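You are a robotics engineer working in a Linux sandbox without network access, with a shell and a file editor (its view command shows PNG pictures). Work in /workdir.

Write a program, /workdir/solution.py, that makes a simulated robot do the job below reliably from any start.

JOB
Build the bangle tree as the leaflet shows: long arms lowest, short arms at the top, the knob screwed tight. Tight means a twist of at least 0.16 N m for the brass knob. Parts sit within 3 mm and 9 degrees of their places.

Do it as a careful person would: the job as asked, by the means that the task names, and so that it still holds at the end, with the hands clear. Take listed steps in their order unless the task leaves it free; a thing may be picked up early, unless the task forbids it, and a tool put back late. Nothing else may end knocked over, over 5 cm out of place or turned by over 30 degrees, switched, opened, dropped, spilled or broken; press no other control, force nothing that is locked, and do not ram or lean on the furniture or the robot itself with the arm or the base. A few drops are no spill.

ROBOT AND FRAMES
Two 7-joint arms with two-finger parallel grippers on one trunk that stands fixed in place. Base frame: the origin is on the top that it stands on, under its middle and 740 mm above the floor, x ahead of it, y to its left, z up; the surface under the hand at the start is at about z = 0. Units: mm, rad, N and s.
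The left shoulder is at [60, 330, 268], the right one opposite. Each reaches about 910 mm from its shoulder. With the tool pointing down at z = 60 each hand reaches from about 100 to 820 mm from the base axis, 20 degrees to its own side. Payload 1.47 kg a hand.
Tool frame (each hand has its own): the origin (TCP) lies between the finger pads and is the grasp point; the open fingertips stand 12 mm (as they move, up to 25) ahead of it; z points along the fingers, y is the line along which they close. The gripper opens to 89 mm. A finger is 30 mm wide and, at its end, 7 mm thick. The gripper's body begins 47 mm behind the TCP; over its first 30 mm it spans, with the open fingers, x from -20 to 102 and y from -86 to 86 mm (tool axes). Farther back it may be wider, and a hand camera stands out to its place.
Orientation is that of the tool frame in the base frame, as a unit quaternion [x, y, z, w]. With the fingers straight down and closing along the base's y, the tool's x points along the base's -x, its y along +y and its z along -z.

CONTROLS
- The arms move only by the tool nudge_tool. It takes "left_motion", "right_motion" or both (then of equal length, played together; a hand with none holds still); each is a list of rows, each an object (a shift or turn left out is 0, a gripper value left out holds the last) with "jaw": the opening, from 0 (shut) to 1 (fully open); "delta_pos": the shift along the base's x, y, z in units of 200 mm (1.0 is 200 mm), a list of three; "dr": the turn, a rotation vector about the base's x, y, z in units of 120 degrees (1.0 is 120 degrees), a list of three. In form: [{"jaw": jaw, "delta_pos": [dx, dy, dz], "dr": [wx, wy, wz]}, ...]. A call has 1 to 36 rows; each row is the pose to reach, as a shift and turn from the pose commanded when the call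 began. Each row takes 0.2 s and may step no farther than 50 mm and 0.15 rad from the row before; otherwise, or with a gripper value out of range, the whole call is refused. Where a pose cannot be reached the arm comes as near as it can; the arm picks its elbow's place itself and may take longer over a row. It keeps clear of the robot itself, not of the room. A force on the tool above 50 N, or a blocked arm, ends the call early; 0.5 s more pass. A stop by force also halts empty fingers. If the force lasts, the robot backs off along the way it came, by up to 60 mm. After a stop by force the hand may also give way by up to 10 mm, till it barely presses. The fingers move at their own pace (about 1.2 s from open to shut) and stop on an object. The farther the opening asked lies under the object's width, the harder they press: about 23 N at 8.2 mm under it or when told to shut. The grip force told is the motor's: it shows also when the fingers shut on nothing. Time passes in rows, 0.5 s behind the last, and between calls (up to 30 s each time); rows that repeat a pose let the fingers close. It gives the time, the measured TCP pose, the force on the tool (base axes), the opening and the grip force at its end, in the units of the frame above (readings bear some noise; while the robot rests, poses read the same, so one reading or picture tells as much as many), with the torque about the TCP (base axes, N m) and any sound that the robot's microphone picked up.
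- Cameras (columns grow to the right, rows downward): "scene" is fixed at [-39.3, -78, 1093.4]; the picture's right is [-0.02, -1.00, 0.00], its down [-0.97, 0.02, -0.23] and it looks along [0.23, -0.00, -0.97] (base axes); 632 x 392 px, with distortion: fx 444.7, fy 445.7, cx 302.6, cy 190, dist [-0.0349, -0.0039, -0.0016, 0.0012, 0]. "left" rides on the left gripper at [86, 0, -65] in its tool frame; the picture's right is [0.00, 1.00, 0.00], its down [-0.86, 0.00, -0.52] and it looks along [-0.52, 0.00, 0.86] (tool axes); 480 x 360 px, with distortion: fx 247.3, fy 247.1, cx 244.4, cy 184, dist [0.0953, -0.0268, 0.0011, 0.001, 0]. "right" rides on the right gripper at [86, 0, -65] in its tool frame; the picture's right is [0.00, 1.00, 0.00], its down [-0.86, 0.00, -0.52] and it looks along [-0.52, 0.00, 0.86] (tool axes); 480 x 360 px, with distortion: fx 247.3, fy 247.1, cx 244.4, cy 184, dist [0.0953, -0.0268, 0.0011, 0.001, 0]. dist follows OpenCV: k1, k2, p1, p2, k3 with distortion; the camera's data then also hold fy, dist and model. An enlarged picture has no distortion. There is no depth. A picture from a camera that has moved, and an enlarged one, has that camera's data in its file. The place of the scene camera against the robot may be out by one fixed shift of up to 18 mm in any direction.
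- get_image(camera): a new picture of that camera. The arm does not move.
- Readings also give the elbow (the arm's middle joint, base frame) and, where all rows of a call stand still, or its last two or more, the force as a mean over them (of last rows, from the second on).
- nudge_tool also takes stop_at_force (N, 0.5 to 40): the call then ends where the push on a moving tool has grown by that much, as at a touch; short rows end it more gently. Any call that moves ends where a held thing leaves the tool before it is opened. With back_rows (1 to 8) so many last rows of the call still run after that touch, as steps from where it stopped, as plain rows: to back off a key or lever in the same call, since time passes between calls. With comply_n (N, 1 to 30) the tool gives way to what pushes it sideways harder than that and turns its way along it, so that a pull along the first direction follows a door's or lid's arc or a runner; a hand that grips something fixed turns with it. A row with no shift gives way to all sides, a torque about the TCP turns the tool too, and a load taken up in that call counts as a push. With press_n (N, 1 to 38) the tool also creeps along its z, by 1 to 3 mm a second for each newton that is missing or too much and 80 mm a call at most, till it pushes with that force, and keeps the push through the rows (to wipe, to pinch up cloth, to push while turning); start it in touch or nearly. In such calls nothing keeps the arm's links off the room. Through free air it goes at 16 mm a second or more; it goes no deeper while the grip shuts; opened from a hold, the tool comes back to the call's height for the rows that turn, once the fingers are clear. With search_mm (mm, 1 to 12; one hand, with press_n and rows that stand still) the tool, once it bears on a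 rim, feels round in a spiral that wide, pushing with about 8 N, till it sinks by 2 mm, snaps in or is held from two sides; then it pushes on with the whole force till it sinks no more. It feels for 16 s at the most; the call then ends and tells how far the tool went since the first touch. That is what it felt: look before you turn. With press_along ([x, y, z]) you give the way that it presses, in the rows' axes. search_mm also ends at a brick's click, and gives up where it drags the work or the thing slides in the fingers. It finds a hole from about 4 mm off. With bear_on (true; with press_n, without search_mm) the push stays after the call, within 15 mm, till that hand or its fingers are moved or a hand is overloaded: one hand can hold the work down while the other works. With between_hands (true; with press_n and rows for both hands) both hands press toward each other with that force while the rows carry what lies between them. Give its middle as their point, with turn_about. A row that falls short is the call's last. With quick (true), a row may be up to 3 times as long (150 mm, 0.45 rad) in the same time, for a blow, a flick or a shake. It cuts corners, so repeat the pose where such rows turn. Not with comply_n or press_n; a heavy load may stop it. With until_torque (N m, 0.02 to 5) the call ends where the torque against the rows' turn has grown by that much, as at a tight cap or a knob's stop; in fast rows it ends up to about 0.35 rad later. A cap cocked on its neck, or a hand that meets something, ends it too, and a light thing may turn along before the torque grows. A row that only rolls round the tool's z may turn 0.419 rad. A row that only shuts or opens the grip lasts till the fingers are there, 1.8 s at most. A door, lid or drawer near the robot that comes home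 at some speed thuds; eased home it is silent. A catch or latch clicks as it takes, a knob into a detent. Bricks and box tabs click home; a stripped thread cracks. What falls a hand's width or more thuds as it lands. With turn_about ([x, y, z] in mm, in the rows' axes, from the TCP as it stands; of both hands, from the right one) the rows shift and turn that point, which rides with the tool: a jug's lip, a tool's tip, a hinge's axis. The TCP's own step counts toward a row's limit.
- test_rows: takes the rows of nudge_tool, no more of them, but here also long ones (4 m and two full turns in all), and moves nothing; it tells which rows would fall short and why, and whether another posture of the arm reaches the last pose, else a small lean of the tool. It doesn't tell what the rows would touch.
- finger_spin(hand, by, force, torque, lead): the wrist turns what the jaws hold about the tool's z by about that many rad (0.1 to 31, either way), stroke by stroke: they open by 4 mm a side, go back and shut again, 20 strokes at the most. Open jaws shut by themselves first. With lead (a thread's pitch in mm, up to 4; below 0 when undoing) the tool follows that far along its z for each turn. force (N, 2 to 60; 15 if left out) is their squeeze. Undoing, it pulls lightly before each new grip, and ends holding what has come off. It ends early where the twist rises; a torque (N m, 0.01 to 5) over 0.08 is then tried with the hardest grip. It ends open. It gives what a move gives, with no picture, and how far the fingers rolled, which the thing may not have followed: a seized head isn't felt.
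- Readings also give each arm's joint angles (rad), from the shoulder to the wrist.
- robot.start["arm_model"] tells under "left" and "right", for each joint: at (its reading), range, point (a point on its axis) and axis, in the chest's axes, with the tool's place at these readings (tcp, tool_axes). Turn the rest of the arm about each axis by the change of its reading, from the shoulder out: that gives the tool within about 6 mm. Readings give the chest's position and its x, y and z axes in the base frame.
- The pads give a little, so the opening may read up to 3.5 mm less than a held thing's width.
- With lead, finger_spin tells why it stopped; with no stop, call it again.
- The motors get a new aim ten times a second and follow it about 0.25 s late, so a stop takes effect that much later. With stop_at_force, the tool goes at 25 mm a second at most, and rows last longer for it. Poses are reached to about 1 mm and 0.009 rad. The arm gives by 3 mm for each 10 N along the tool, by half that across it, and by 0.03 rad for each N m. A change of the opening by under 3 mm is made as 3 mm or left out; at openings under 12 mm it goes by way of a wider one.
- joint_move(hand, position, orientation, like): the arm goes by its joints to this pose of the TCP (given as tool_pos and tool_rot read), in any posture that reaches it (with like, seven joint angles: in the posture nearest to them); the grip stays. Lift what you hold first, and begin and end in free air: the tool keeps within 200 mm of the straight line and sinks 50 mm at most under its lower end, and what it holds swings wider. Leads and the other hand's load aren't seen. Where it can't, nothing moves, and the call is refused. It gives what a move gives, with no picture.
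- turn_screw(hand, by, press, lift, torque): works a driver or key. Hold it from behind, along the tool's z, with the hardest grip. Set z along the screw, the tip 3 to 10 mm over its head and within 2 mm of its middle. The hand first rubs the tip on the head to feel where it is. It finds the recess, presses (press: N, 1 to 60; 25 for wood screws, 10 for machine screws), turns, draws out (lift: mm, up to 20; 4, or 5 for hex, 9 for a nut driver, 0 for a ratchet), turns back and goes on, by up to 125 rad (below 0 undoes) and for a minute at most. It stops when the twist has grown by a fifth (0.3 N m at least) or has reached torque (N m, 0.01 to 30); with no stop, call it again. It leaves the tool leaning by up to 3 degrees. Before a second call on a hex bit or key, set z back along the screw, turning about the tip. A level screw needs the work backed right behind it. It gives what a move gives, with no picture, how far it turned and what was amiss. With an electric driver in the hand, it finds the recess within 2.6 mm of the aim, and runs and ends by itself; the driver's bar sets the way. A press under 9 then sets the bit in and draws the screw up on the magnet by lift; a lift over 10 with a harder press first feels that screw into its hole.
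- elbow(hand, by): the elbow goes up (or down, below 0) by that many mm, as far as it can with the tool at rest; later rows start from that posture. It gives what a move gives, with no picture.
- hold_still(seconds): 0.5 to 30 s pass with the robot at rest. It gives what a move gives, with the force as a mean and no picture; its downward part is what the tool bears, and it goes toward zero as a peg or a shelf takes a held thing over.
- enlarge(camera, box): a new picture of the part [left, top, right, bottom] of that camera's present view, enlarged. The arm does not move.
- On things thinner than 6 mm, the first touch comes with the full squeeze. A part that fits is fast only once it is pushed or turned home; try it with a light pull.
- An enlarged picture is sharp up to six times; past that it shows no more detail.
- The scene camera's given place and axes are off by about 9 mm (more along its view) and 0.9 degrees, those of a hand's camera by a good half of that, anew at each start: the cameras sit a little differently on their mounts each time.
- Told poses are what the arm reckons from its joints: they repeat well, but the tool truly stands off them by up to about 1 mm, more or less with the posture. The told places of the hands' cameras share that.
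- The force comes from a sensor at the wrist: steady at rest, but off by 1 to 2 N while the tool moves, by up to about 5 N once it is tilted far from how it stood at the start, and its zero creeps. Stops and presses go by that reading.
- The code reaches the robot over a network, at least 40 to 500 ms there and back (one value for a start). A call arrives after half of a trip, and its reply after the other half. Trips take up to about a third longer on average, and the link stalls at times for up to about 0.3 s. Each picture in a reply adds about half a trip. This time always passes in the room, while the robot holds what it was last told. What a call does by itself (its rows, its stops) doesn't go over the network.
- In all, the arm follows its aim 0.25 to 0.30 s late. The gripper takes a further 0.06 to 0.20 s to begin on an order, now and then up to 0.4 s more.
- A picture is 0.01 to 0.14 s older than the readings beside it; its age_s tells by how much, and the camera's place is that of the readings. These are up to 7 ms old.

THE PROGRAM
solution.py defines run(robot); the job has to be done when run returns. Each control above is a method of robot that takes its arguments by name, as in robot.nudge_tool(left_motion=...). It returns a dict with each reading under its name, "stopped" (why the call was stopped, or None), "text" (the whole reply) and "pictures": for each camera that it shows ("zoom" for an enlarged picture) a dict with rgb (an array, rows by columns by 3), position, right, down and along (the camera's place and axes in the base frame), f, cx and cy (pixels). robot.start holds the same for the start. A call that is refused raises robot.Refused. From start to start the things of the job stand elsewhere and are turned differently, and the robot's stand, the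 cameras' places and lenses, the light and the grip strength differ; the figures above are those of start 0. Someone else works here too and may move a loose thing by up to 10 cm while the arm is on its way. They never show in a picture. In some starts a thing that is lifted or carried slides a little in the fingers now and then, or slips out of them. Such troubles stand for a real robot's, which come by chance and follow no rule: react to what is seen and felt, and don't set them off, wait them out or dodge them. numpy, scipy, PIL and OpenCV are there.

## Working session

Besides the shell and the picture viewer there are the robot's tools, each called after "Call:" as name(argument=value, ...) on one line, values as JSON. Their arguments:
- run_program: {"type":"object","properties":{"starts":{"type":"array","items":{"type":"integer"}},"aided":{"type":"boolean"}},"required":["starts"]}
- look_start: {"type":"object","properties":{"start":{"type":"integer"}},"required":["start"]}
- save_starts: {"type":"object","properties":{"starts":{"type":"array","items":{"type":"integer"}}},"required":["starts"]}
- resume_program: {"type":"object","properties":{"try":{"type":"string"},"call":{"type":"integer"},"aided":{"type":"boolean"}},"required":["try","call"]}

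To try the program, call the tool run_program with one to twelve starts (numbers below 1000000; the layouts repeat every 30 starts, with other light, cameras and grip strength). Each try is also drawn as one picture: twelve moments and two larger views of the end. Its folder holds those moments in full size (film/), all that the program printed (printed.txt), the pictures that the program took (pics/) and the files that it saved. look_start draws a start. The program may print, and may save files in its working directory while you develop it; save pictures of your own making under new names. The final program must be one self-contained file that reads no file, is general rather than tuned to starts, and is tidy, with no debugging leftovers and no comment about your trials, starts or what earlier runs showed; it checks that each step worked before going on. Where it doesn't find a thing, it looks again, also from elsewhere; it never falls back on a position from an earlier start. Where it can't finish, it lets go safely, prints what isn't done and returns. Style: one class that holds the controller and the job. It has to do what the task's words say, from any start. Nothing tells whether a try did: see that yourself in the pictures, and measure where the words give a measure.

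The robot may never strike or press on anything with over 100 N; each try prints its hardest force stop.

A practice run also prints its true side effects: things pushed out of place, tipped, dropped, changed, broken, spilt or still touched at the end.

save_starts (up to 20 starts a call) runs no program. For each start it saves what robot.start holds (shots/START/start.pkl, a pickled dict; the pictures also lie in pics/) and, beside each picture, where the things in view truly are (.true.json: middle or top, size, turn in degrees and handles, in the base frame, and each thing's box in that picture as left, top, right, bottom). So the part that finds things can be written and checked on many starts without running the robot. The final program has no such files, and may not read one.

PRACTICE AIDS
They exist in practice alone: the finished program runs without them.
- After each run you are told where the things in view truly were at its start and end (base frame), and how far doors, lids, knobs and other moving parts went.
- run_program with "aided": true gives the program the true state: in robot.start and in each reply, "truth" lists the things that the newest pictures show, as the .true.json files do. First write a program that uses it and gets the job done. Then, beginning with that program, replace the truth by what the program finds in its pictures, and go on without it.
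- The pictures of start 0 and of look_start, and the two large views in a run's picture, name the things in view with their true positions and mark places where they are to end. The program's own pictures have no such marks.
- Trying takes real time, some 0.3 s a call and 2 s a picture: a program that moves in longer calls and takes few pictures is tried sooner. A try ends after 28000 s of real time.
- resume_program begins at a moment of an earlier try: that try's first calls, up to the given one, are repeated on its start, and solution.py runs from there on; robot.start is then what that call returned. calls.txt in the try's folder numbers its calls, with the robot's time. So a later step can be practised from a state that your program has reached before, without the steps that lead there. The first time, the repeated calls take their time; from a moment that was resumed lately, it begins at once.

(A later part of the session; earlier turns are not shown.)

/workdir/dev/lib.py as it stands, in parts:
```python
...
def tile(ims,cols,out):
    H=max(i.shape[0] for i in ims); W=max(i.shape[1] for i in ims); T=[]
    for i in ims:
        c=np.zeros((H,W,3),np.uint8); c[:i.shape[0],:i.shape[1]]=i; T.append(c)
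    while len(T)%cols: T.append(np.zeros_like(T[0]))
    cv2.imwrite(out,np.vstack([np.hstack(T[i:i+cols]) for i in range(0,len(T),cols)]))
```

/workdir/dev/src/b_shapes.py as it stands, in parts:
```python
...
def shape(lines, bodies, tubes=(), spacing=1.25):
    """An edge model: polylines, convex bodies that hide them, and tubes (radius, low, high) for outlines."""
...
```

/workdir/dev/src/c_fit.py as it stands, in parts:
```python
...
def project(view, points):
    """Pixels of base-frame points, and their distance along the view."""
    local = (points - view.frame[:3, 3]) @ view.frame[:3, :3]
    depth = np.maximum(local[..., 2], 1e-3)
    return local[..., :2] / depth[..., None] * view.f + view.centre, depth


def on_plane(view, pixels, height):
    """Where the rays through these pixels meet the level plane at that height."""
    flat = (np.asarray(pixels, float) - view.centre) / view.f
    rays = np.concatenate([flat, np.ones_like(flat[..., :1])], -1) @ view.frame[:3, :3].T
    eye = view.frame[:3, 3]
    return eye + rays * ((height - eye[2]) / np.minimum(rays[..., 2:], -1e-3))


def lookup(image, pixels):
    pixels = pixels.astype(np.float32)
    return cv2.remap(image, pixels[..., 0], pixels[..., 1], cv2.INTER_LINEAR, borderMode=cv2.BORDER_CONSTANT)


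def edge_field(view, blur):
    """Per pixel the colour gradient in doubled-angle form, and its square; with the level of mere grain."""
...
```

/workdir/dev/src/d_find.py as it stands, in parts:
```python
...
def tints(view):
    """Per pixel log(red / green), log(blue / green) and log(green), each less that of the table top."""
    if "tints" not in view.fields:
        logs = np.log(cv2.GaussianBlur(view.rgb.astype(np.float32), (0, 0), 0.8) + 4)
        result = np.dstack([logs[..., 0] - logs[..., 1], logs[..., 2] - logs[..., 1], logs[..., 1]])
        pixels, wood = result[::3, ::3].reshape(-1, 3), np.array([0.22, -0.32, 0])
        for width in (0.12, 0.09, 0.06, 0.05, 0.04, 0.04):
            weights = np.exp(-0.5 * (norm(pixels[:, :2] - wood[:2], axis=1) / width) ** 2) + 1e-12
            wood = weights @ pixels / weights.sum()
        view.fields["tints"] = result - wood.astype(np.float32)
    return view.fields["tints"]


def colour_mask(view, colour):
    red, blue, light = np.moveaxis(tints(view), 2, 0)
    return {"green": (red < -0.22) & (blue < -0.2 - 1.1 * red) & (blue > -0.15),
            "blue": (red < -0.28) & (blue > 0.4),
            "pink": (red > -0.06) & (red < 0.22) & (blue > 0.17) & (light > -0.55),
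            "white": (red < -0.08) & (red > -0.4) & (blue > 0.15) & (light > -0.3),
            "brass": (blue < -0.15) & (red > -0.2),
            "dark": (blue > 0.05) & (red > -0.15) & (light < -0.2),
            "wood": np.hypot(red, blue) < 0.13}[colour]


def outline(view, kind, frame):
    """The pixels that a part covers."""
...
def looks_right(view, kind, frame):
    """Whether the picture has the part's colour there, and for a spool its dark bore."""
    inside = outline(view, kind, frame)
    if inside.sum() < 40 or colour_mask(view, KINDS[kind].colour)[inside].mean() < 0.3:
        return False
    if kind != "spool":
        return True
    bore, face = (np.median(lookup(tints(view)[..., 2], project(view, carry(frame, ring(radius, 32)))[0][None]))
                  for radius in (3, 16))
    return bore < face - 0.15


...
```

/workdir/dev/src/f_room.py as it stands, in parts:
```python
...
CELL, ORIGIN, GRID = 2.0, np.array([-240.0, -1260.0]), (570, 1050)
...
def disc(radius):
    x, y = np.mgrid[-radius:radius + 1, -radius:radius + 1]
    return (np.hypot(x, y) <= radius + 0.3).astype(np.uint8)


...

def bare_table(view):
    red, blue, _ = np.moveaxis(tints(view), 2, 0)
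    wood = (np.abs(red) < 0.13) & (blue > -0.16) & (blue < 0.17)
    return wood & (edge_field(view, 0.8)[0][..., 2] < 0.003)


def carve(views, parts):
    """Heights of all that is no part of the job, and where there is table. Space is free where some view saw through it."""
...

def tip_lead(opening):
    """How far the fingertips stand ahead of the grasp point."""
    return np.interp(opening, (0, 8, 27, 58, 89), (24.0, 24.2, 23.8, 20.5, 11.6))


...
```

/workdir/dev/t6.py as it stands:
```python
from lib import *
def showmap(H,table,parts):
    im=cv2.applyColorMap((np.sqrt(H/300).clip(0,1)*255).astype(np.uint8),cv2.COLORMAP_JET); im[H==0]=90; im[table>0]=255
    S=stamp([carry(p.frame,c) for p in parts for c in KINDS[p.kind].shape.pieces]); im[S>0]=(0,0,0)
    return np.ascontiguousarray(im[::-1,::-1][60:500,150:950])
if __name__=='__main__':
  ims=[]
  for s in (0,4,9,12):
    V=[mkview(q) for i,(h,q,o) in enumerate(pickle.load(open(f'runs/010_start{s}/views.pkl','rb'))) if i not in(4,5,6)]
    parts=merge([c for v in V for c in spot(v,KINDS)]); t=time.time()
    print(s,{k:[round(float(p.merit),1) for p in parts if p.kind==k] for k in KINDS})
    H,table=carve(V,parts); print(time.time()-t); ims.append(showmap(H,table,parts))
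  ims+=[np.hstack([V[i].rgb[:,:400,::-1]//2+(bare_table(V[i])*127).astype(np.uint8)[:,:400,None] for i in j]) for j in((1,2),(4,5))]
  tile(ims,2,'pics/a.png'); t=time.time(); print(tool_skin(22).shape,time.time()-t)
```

View /workdir/pics/a.png

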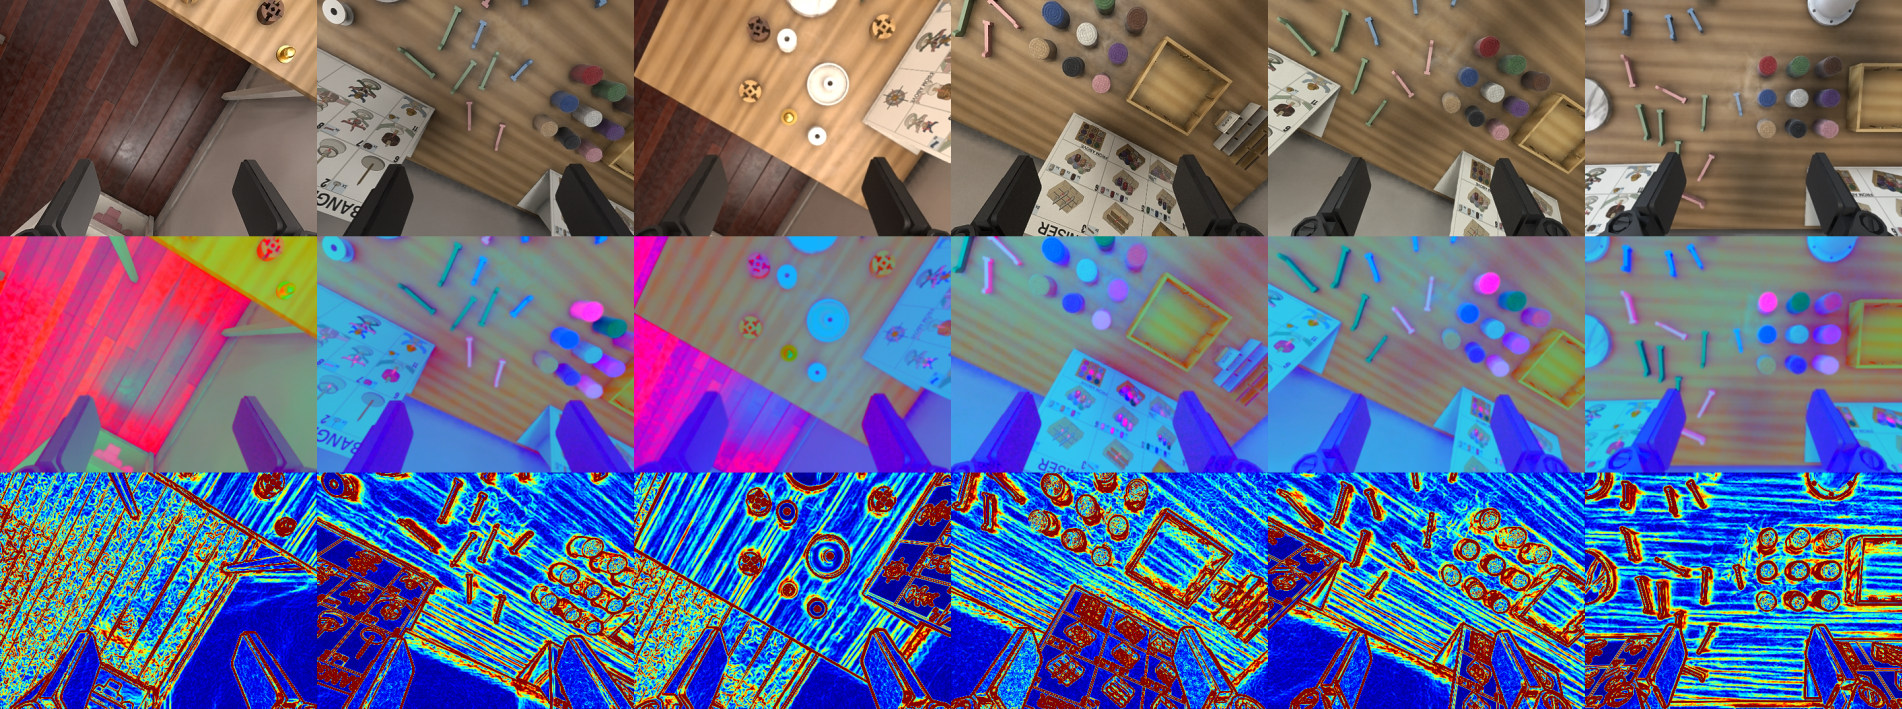

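```bash
cd /workdir && python3 - <<'EOF'
p='/workdir/dev/src/f_room.py'
s=open(p).read()
a=s.index("def bare_table("); b=s.index("def tip_lead(")
s=s[:a]+'''def large_patches(mask, area):
    _, labels, sizes, _ = cv2.connectedComponentsWithStats(mask.astype(np.uint8), connectivity=4)
    return np.isin(labels, 1 + np.flatnonzero(sizes[1:, cv2.CC_STAT_AREA] > area))


def bare_table(view, parts):
    """The pixels that show the table top, or parts of the job on it."""
    red, blue, _ = np.moveaxis(tints(view), 2, 0)
    wood = (np.abs(red) < 0.13) & (np.abs(blue) < 0.16) & (edge_field(view, 0.8)[0][..., 2] < 0.005)
    known = cv2.dilate(np.any([outline(view, part.kind, part.frame) for part in parts], 0).astype(np.uint8), disc(6))
    return large_patches(cv2.morphologyEx(wood | known, cv2.MORPH_OPEN, disc(2)), 2500)


def map_room(views, parts):
    """Heights of what is no part of the job, and where the table is bare. Boards lean back, the rest stands upright."""
    grid = np.dstack([*np.indices(GRID) * CELL + ORIGIN[:, None, None], np.zeros(GRID)])
    bare, seen = np.zeros(GRID, bool), np.zeros(GRID, bool)
    for view in views:
        pixels = project(view, grid)[0]
        bare |= lookup(bare_table(view, parts).astype(np.float32), pixels) > 0.9
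        seen |= lookup(np.ones(view.rgb.shape[:2], np.float32), pixels) > 0.9
    top = np.argwhere(large_patches(bare, 15000))
    table = cv2.fillConvexPoly(np.zeros(GRID, np.uint8), cv2.convexHull(top[:, ::-1].astype(np.int32)), 1)
    table = cv2.erode(table, disc(6)) > 0
    ahead = np.maximum.accumulate(table, 0) & (grid[..., 0] > 470)
    covered = (seen & ~bare & (table | ahead) & (grid[..., 0] > 160)).astype(np.uint8)
    covered = cv2.morphologyEx(covered, cv2.MORPH_OPEN, disc(6))
    boards = cv2.dilate(cv2.morphologyEx(covered, cv2.MORPH_OPEN, disc(30)), disc(14)) * covered * ahead
    rise = 2.0 * CELL * np.cumsum(np.maximum.accumulate(boards, 0), 0)
    heights = np.where(rise > 0, np.minimum(rise + 10, 300), 100 * covered)
    return heights.astype(np.float32), table & bare


'''+s[b:]
open(p,'w').write(s)
p='/workdir/dev/src/d_find.py'
s=open(p).read()
s=s.replace('''        pixels, wood = result[::3, ::3].reshape(-1, 3), np.array([0.22, -0.32, 0])
        for width in (0.12, 0.09, 0.06, 0.05, 0.04, 0.04):
            weights = np.exp(-0.5 * (norm(pixels[:, :2] - wood[:2], axis=1) / width) ** 2) + 1e-12
''','''        places = np.argwhere(np.ones(result.shape[:2], bool))[::7]
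        pixels, wood = result[places[:, 0], places[:, 1]], np.array([0.22, -0.32, 0])
        near = np.where(on_plane(view, places[:, ::-1], 0)[:, 0] < 500, 1, 0.02)
        for width in (0.09, 0.07, 0.05, 0.04, 0.04):
            weights = near * np.exp(-0.5 * (norm(pixels[:, :2] - wood[:2], axis=1) / width) ** 2) + 1e-12
''')
open(p,'w').write(s)
p='/workdir/dev/t6.py'
s=open(p).read()
s=s.replace("carve(","map_room(").replace("bare_table(V[i])","bare_table(V[i],parts)").replace("(0,4,9,12)","(0,4,7,19,9,12)").replace("tile(ims,2","tile([cv2.resize(i,None,fx=.7,fy=.7,interpolation=cv2.INTER_AREA) for i in ims[:6]],3")
open(p,'w').write(s)
EOF
python3 dev/t6.py | grep foot | cut -c1-260
```

```text
0 {'foot': [1.2], 'dish': [1.6], 'spool': [1.5, 1.1], 'pale hub': [1.0, 0.7], 'dark hub': [0.6], 'knob': [1.1], 'long arm': [1.3, 1.3, 1.0, 1.0], 'medium arm': [1.1, 0.9, 0.7, 0.5, 0.3], 'short arm': [1.2, 0.7, 0.6, 0.5]}
4 {'foot': [1.3], 'dish': [1.5], 'spool': [1.8, 1.1], 'pale hub': [0.6, 0.5], 'dark hub': [0.5], 'knob': [1.3], 'long arm': [1.2, 1.2, 0.9, 0.9, 0.3], 'medium arm': [0.9, 0.8, 0.7, 0.7, 0.2], 'short arm': [0.9, 0.9, 0.4]}
7 {'foot': [0.8], 'dish': [1.0], 'spool': [1.6, 0.9, 0.2], 'pale hub': [0.5, 0.5], 'dark hub': [0.5], 'knob': [0.6], 'long arm': [1.5, 1.3, 1.3, 1.0], 'medium arm': [1.2, 1.0, 0.6, 0.5], 'short arm': [1.1, 0.8, 0.7, 0.7]}
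19 {'foot': [1.2], 'dish': [1.3], 'spool': [1.1, 1.1], 'pale hub': [0.7, 0.5], 'dark hub': [0.4], 'knob': [0.9], 'long arm': [1.4, 1.4, 1.3, 0.8], 'medium arm': [1.3, 1.2, 0.8, 0.6], 'short arm': [0.7, 0.5, 0.5]}
9 {'foot': [0.6], 'dish': [0.9], 'spool': [1.2, 1.0], 'pale hub': [0.8, 0.6], 'dark hub': [0.5], 'knob': [0.8], 'long arm': [1.2, 1.1, 1.0, 0.7], 'medium arm': [1.3, 1.3, 0.5, 0.3], 'short arm': [0.7, 0.6, 0.6]}
12 {'foot': [1.3], 'dish': [1.1], 'spool': [1.2, 1.1], 'pale hub': [0.5, 0.4], 'dark hub': [0.5], 'knob': [0.7], 'long arm': [1.5, 1.3, 1.2, 1.0], 'medium arm': [1.2, 1.1, 0.8, 0.8, 0.3], 'short arm': [1.1, 0.7, 0.6, 0.5]}
```

View /workdir/pics/a.png

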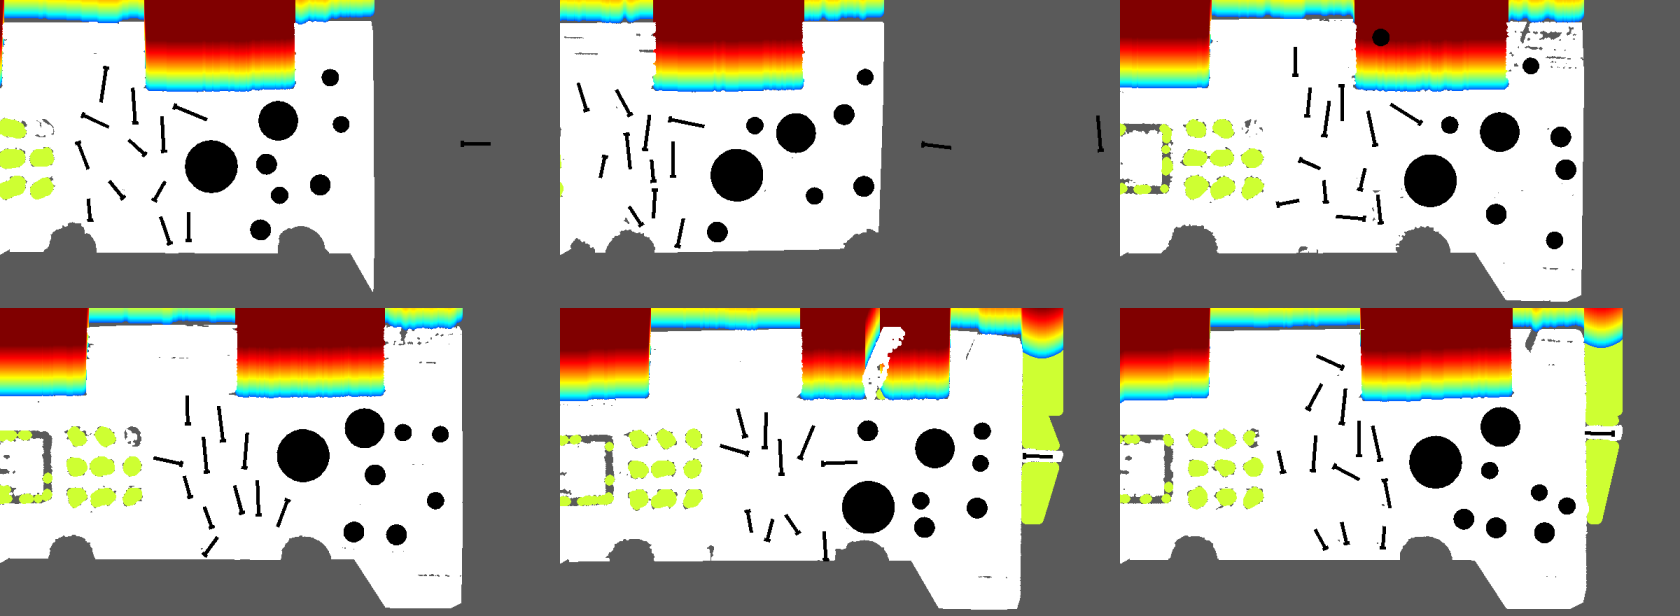

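```bash
cd /workdir && python3 - <<'EOF'
p='/workdir/dev/src/f_room.py'
s=open(p).read()
s=s.replace('''    red, blue, _ = np.moveaxis(tints(view), 2, 0)
    wood = (np.abs(red) < 0.13) & (np.abs(blue) < 0.16) & (edge_field(view, 0.8)[0][..., 2] < 0.005)
''','''    _, blue, light = np.moveaxis(tints(view), 2, 0)
    wood = colour_mask(view, "wood") & (blue < 0.07 - 0.2 * light) & (edge_field(view, 0.8)[0][..., 2] < 0.004)
''').replace("cv2.MORPH_OPEN, disc(2)), 2500)","cv2.MORPH_OPEN, disc(3)), 2500)")
open(p,'w').write(s)
p='/workdir/dev/src/d_find.py'
s=open(p).read()
s=s.replace('''    """Whether the picture has the part's colour there, and for a spool its dark bore."""''','''    """Whether the picture has the part's colour there, wood around it, and for a spool its dark bore."""''')
s=s.replace('''    if kind != "spool":
        return True
''','''    around = (cv2.dilate(inside.astype(np.uint8), np.ones((15, 15))) > 0) & ~inside
    if (colour_mask(view, "wood") & (tints(view)[..., 2] > -0.7))[around].mean() < 0.4:
        return False
    if kind != "spool":
        return True
''').replace("np.hypot(red, blue) < 0.13}","np.hypot(red, blue) < 0.15}")
open(p,'w').write(s)
EOF
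python3 dev/t6.py | grep foot | cut -c1-260
```

```text
0 {'foot': [1.2], 'dish': [1.6], 'spool': [1.5, 1.1], 'pale hub': [1.0, 0.7], 'dark hub': [0.6], 'knob': [1.1], 'long arm': [1.3, 1.3, 1.0, 1.0], 'medium arm': [1.1, 0.9, 0.7, 0.5], 'short arm': [1.2, 0.7, 0.6, 0.5]}
4 {'foot': [1.3], 'dish': [1.5], 'spool': [1.8, 1.1], 'pale hub': [0.6, 0.5], 'dark hub': [0.5], 'knob': [1.3], 'long arm': [1.2, 1.2, 0.9, 0.9], 'medium arm': [0.9, 0.8, 0.7, 0.7], 'short arm': [0.9, 0.9, 0.4]}
7 {'foot': [0.8], 'dish': [1.0], 'spool': [1.6, 0.9], 'pale hub': [0.5, 0.5], 'dark hub': [0.5], 'knob': [0.6], 'long arm': [1.5, 1.3, 1.3, 1.0], 'medium arm': [1.2, 1.0, 0.6, 0.5], 'short arm': [1.1, 0.8, 0.7, 0.7]}
19 {'foot': [1.2], 'dish': [1.3], 'spool': [1.1, 1.1], 'pale hub': [0.7, 0.5], 'dark hub': [0.4], 'knob': [0.9], 'long arm': [1.4, 1.4, 1.3, 0.8], 'medium arm': [1.3, 1.2, 0.8, 0.6], 'short arm': [0.7, 0.5, 0.5]}
9 {'foot': [0.6], 'dish': [0.9], 'spool': [1.2, 1.0], 'pale hub': [0.8, 0.6], 'dark hub': [0.5], 'knob': [0.8], 'long arm': [1.2, 1.1, 1.0, 0.7], 'medium arm': [1.3, 1.3, 0.5], 'short arm': [0.7, 0.6, 0.6]}
12 {'foot': [1.3], 'dish': [1.1], 'spool': [1.2, 1.1], 'pale hub': [0.5, 0.4], 'dark hub': [0.5], 'knob': [0.7], 'long arm': [1.5, 1.3, 1.2, 1.0], 'medium arm': [1.2, 1.1, 0.8, 0.8], 'short arm': [1.1, 0.7, 0.6, 0.5]}
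```

View /workdir/pics/a.png

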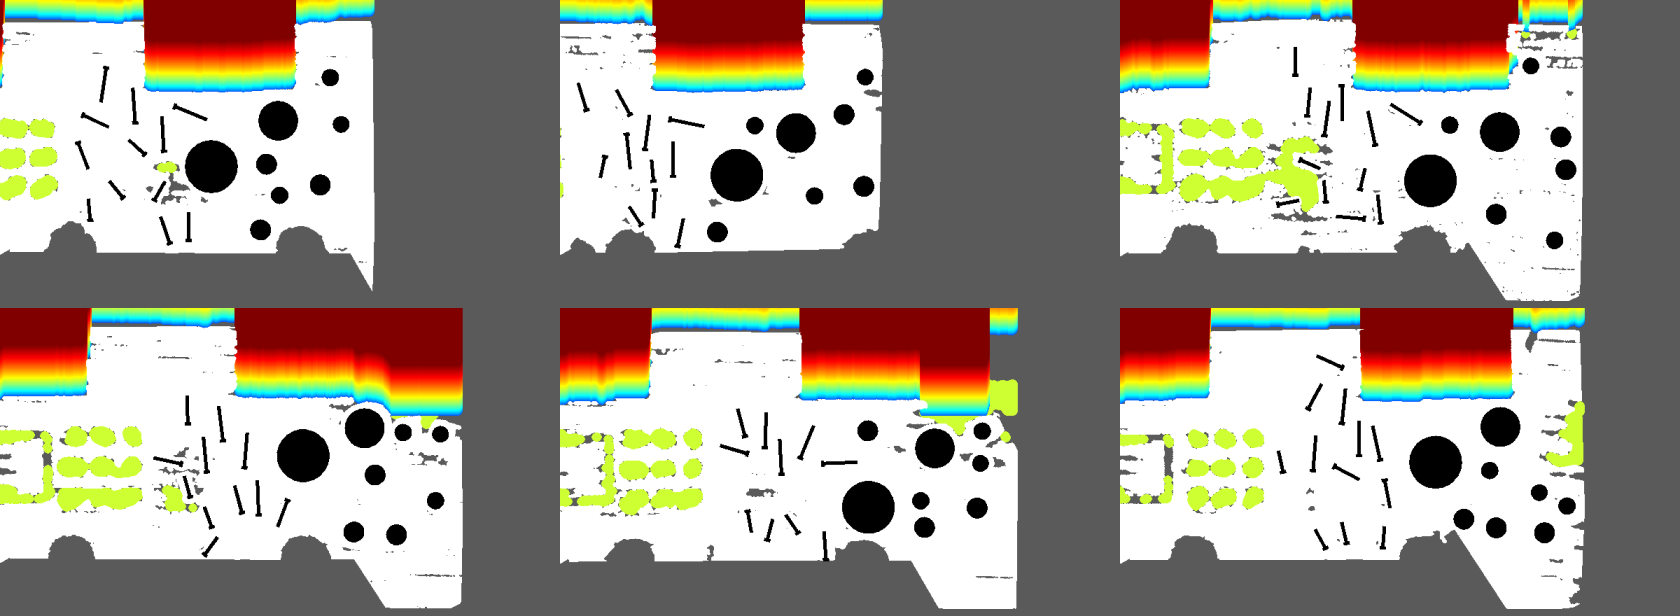

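```bash
cd /workdir; ls; ls dev dev/src; cat dev/src/a_geometry.py dev/src/b_shapes.py
```

```text
dev
pics
runs
shots
solution.py
start0
dev:
ba.py
base.py
lay.py
lib.py
mont.py
old_kinematics.py
p1.py
probe_head.py
rect.py
src
t1.py
t2.py
t3.py
t4.py
t5.py
t6.py
t7.py
tile.py
truth.py

dev/src:
a_geometry.py
b_shapes.py
c_fit.py
d_find.py
e_paths.py
f_room.py
"""Builds the bangle tree: dish, three hubs with four arms each, two spools and the knob.

Poses are 4 x 4 matrices in the base frame (mm). Parts are found by colour, then measured by
laying edge models of them over enlarged pictures from the hand cameras.
"""
from functools import lru_cache
from itertools import product
from types import SimpleNamespace as Record

import cv2
import numpy as np
from numpy.linalg import inv, norm
from scipy.optimize import least_squares
from scipy.spatial import ConvexHull
from scipy.spatial.transform import Rotation

UP = np.array([0.0, 0.0, 1.0])


# ------------------------------------------------------------------ poses

def pose(place=(0, 0, 0), yaw=0.0, pitch=0.0, roll=0.0):
    """A pose from a place and turns in degrees about z, then the new y, then the new x."""
    result = np.eye(4)
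    result[:3, :3] = Rotation.from_euler("ZYX", [yaw, pitch, roll], degrees=True).as_matrix()
    result[:3, 3] = place
    return result


def from_vector(vector):
    """A pose from a shift and a rotation vector."""
    result = np.eye(4)
    result[:3, :3] = cv2.Rodrigues(np.array(vector[3:], float))[0]
    result[:3, 3] = vector[:3]
    return result


def to_vector(frame):
    return np.r_[frame[:3, 3], Rotation.from_matrix(frame[:3, :3]).as_rotvec()]


def carry(frame, points):
    return np.asarray(points, float) @ frame[:3, :3].T + frame[:3, 3]


def shifted(frame, shift):
    result = frame.copy()
    result[:3, 3] += shift
    return result


def heading(vector):
    return np.degrees(np.arctan2(vector[1], vector[0]))


def wrap(angle, period=360.0):
    return (angle + period / 2) % period - period / 2


# ------------------------------------------------------------------ shapes

def box(xs, ys, zs):
    return np.array(list(product(xs, ys, zs)), float)


def ring(radius, z, count=24, start=0.0, end=360.0):
    angles = np.radians(np.linspace(start, end, count + 1))
    return np.c_[radius * np.cos(angles), radius * np.sin(angles), np.full(count + 1, float(z))]


def drum(radius, low, high):
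    return np.r_[ring(radius, low), ring(radius, high)]


def square(half, z):
    return np.array([[half, half, z], [-half, half, z], [-half, -half, z], [half, -half, z], [half, half, z]])


def faces(corners):
    """The planes (outward normal, offset) that bound the convex body with these corners."""
    return np.unique(ConvexHull(corners).equations.round(6), axis=0)


def shape(lines, bodies, tubes=(), spacing=1.25):
    """An edge model: polylines, convex bodies that hide them, and tubes (radius, low, high) for outlines."""
    points, tangents = [], []
    for line in lines:
        line = np.array(line, float)
        for a, b in zip(line[:-1], line[1:]):
            count = max(1, round(norm(b - a) / spacing))
            points += [a + (b - a) * (i + 0.5) / count for i in range(count)]
            tangents += [(b - a) / norm(b - a)] * count
    return Record(points=np.array(points), tangents=np.array(tangents), tubes=tubes, spacing=spacing,
                  pieces=bodies, bodies=[faces(body) for body in bodies], corners=np.vstack(bodies))


def arm_shape(length, head=7.25, half=8.0, bar=4.0, top=17.9, foot=1.8, knee=15.35, hook_x=8.7, hook_z=27.9,
              tip_x=-0.1, tip_z=26.0, toe_x=2.65, toe_z=4.3):
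    """An arm along x with its head at the low end and its hook up."""
    a, b, e = -length / 2, -length / 2 + head, length / 2
    lines = [[(a, -half, top), (a, half, top)], [(a, -half, foot), (a, half, foot)],
             [(e - knee, -bar, top), (e - knee, bar, top)], [(e - toe_x, -bar, toe_z), (e - toe_x, bar, toe_z)]]
    for side in (-1, 1):
        w, n = side * half, side * bar
        lines += [[(a, w, z), (b, w, z), (b, n, z), (e - knee, n, z)] for z in (foot, top)]
        lines += [[(x, w, foot), (x, w, top)] for x in (a, b)]
        lines += [[(e - knee, n, top), (e - hook_x, n, hook_z)], [(e - hook_x + 2, n, 28.5), (e - 2, n, 28.5)],
                  [(e - tip_x, n, tip_z), (e - toe_x, n, toe_z), (e - knee, n, foot)]]
    hook = [(e - x, y, z) for y in (-bar, bar) for x, z in
            ((knee, foot), (knee, top), (hook_x, hook_z), (2, 28.5), (tip_x, tip_z), (toe_x, toe_z))]
    return shape(lines, [box((a, b), (-half, half), (foot, top)), box((a, e - knee), (-bar, bar), (foot, top)),
                         np.array(hook)])


def hub_shape(hole_turn, rim=29.0, top=22.0, hole=4.8, inner=11.1, outer=18.9, half=8.3, neck=4.3):
    """A hub with T-slots along x and y and a square hole."""
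    lip, gap = np.sqrt(rim ** 2 - neck ** 2), np.degrees(np.arcsin(neck / rim))
    side = [(lip, neck, top), (outer, neck, top), (outer, half, top), (inner, half, top)]
    slot = side + [(x, -y, z) for x, y, z in side[::-1]]
    lines = [carry(pose(yaw=hole_turn), square(hole, top)), ring(rim, 0, 96)]
    for turn in range(0, 360, 90):
        lines += [carry(pose(yaw=turn), slot), ring(rim, top, 30, turn + gap, turn + 90 - gap)]
    return shape(lines, [drum(rim, 0, top)], [(rim, 0, top)])


def spool_shape(rim=24.0, top=32.0, flange=4.5, waist=13.1, hole=7.0):
    lines = [ring(rim, z, 96) for z in (0, flange, top - flange, top)] + [ring(hole, top, 48)]
    tubes = [(rim, 0, flange), (rim, top - flange, top), (waist, flange, top - flange)]
    return shape(lines, [drum(*tube) for tube in tubes], tubes)


def dish_shape(rim=56.0, inside=51.8, edge=13.0, boss=15.8, top=40.0, hole=7.0, low=0.2, brim=39.5):
    lines = [ring(rim, low, 128), ring(rim, edge, 128), ring(inside, edge, 128), ring(boss, brim, 64), ring(hole, top, 48)]
    tubes = [(rim, low, edge), (boss, edge, brim)]
    return shape(lines, [drum(*tube) for tube in tubes], tubes, spacing=2.0)


def knob_shape(rim=23.0, flange=3.9, body=14.55, shoulder=19.8, crown=11.0, top=27.0):
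    lines = [ring(rim, 0, 96), ring(rim, flange, 96), ring(body, flange, 64), ring(body, shoulder, 64)]
    tubes = [(rim, 0, flange), (body, flange, shoulder)]
    return shape(lines, [drum(*tubes[0]), np.r_[drum(*tubes[1]), ring(crown, top)]], tubes)


def post_shape(low=16.0, half=4.45, shoulder=181.9, stud=3.0, stud_low=186.0, stud_high=194.5, tip=2.07, top=196.0):
    """The square post with its threaded stud, from the height `low` up."""
    lines = [[corner, corner + UP * (shoulder - low)] for corner in square(half, low)[:4]]
    lines += [square(half, shoulder), ring(tip, top, 12)]
    bodies = [np.r_[square(half, low), square(half, shoulder), square(stud, stud_low - 1)], drum(stud, shoulder, stud_high)]
    return shape(lines, bodies, [(stud, stud_low, stud_high)])


def foot_shape(rim=74.68, top=15.7, low=3.1, **post):
    post = post_shape(**post)
    disc = shape([ring(rim, top, 160), ring(rim, low, 160)], [drum(rim, low, top)], spacing=3.0)
    return Record(points=np.r_[disc.points, post.points], tangents=np.r_[disc.tangents, post.tangents],
                  tubes=post.tubes, spacing=post.spacing, bodies=disc.bodies + post.bodies, pieces=disc.pieces + post.pieces,
                  corners=np.r_[disc.corners, post.corners])
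```

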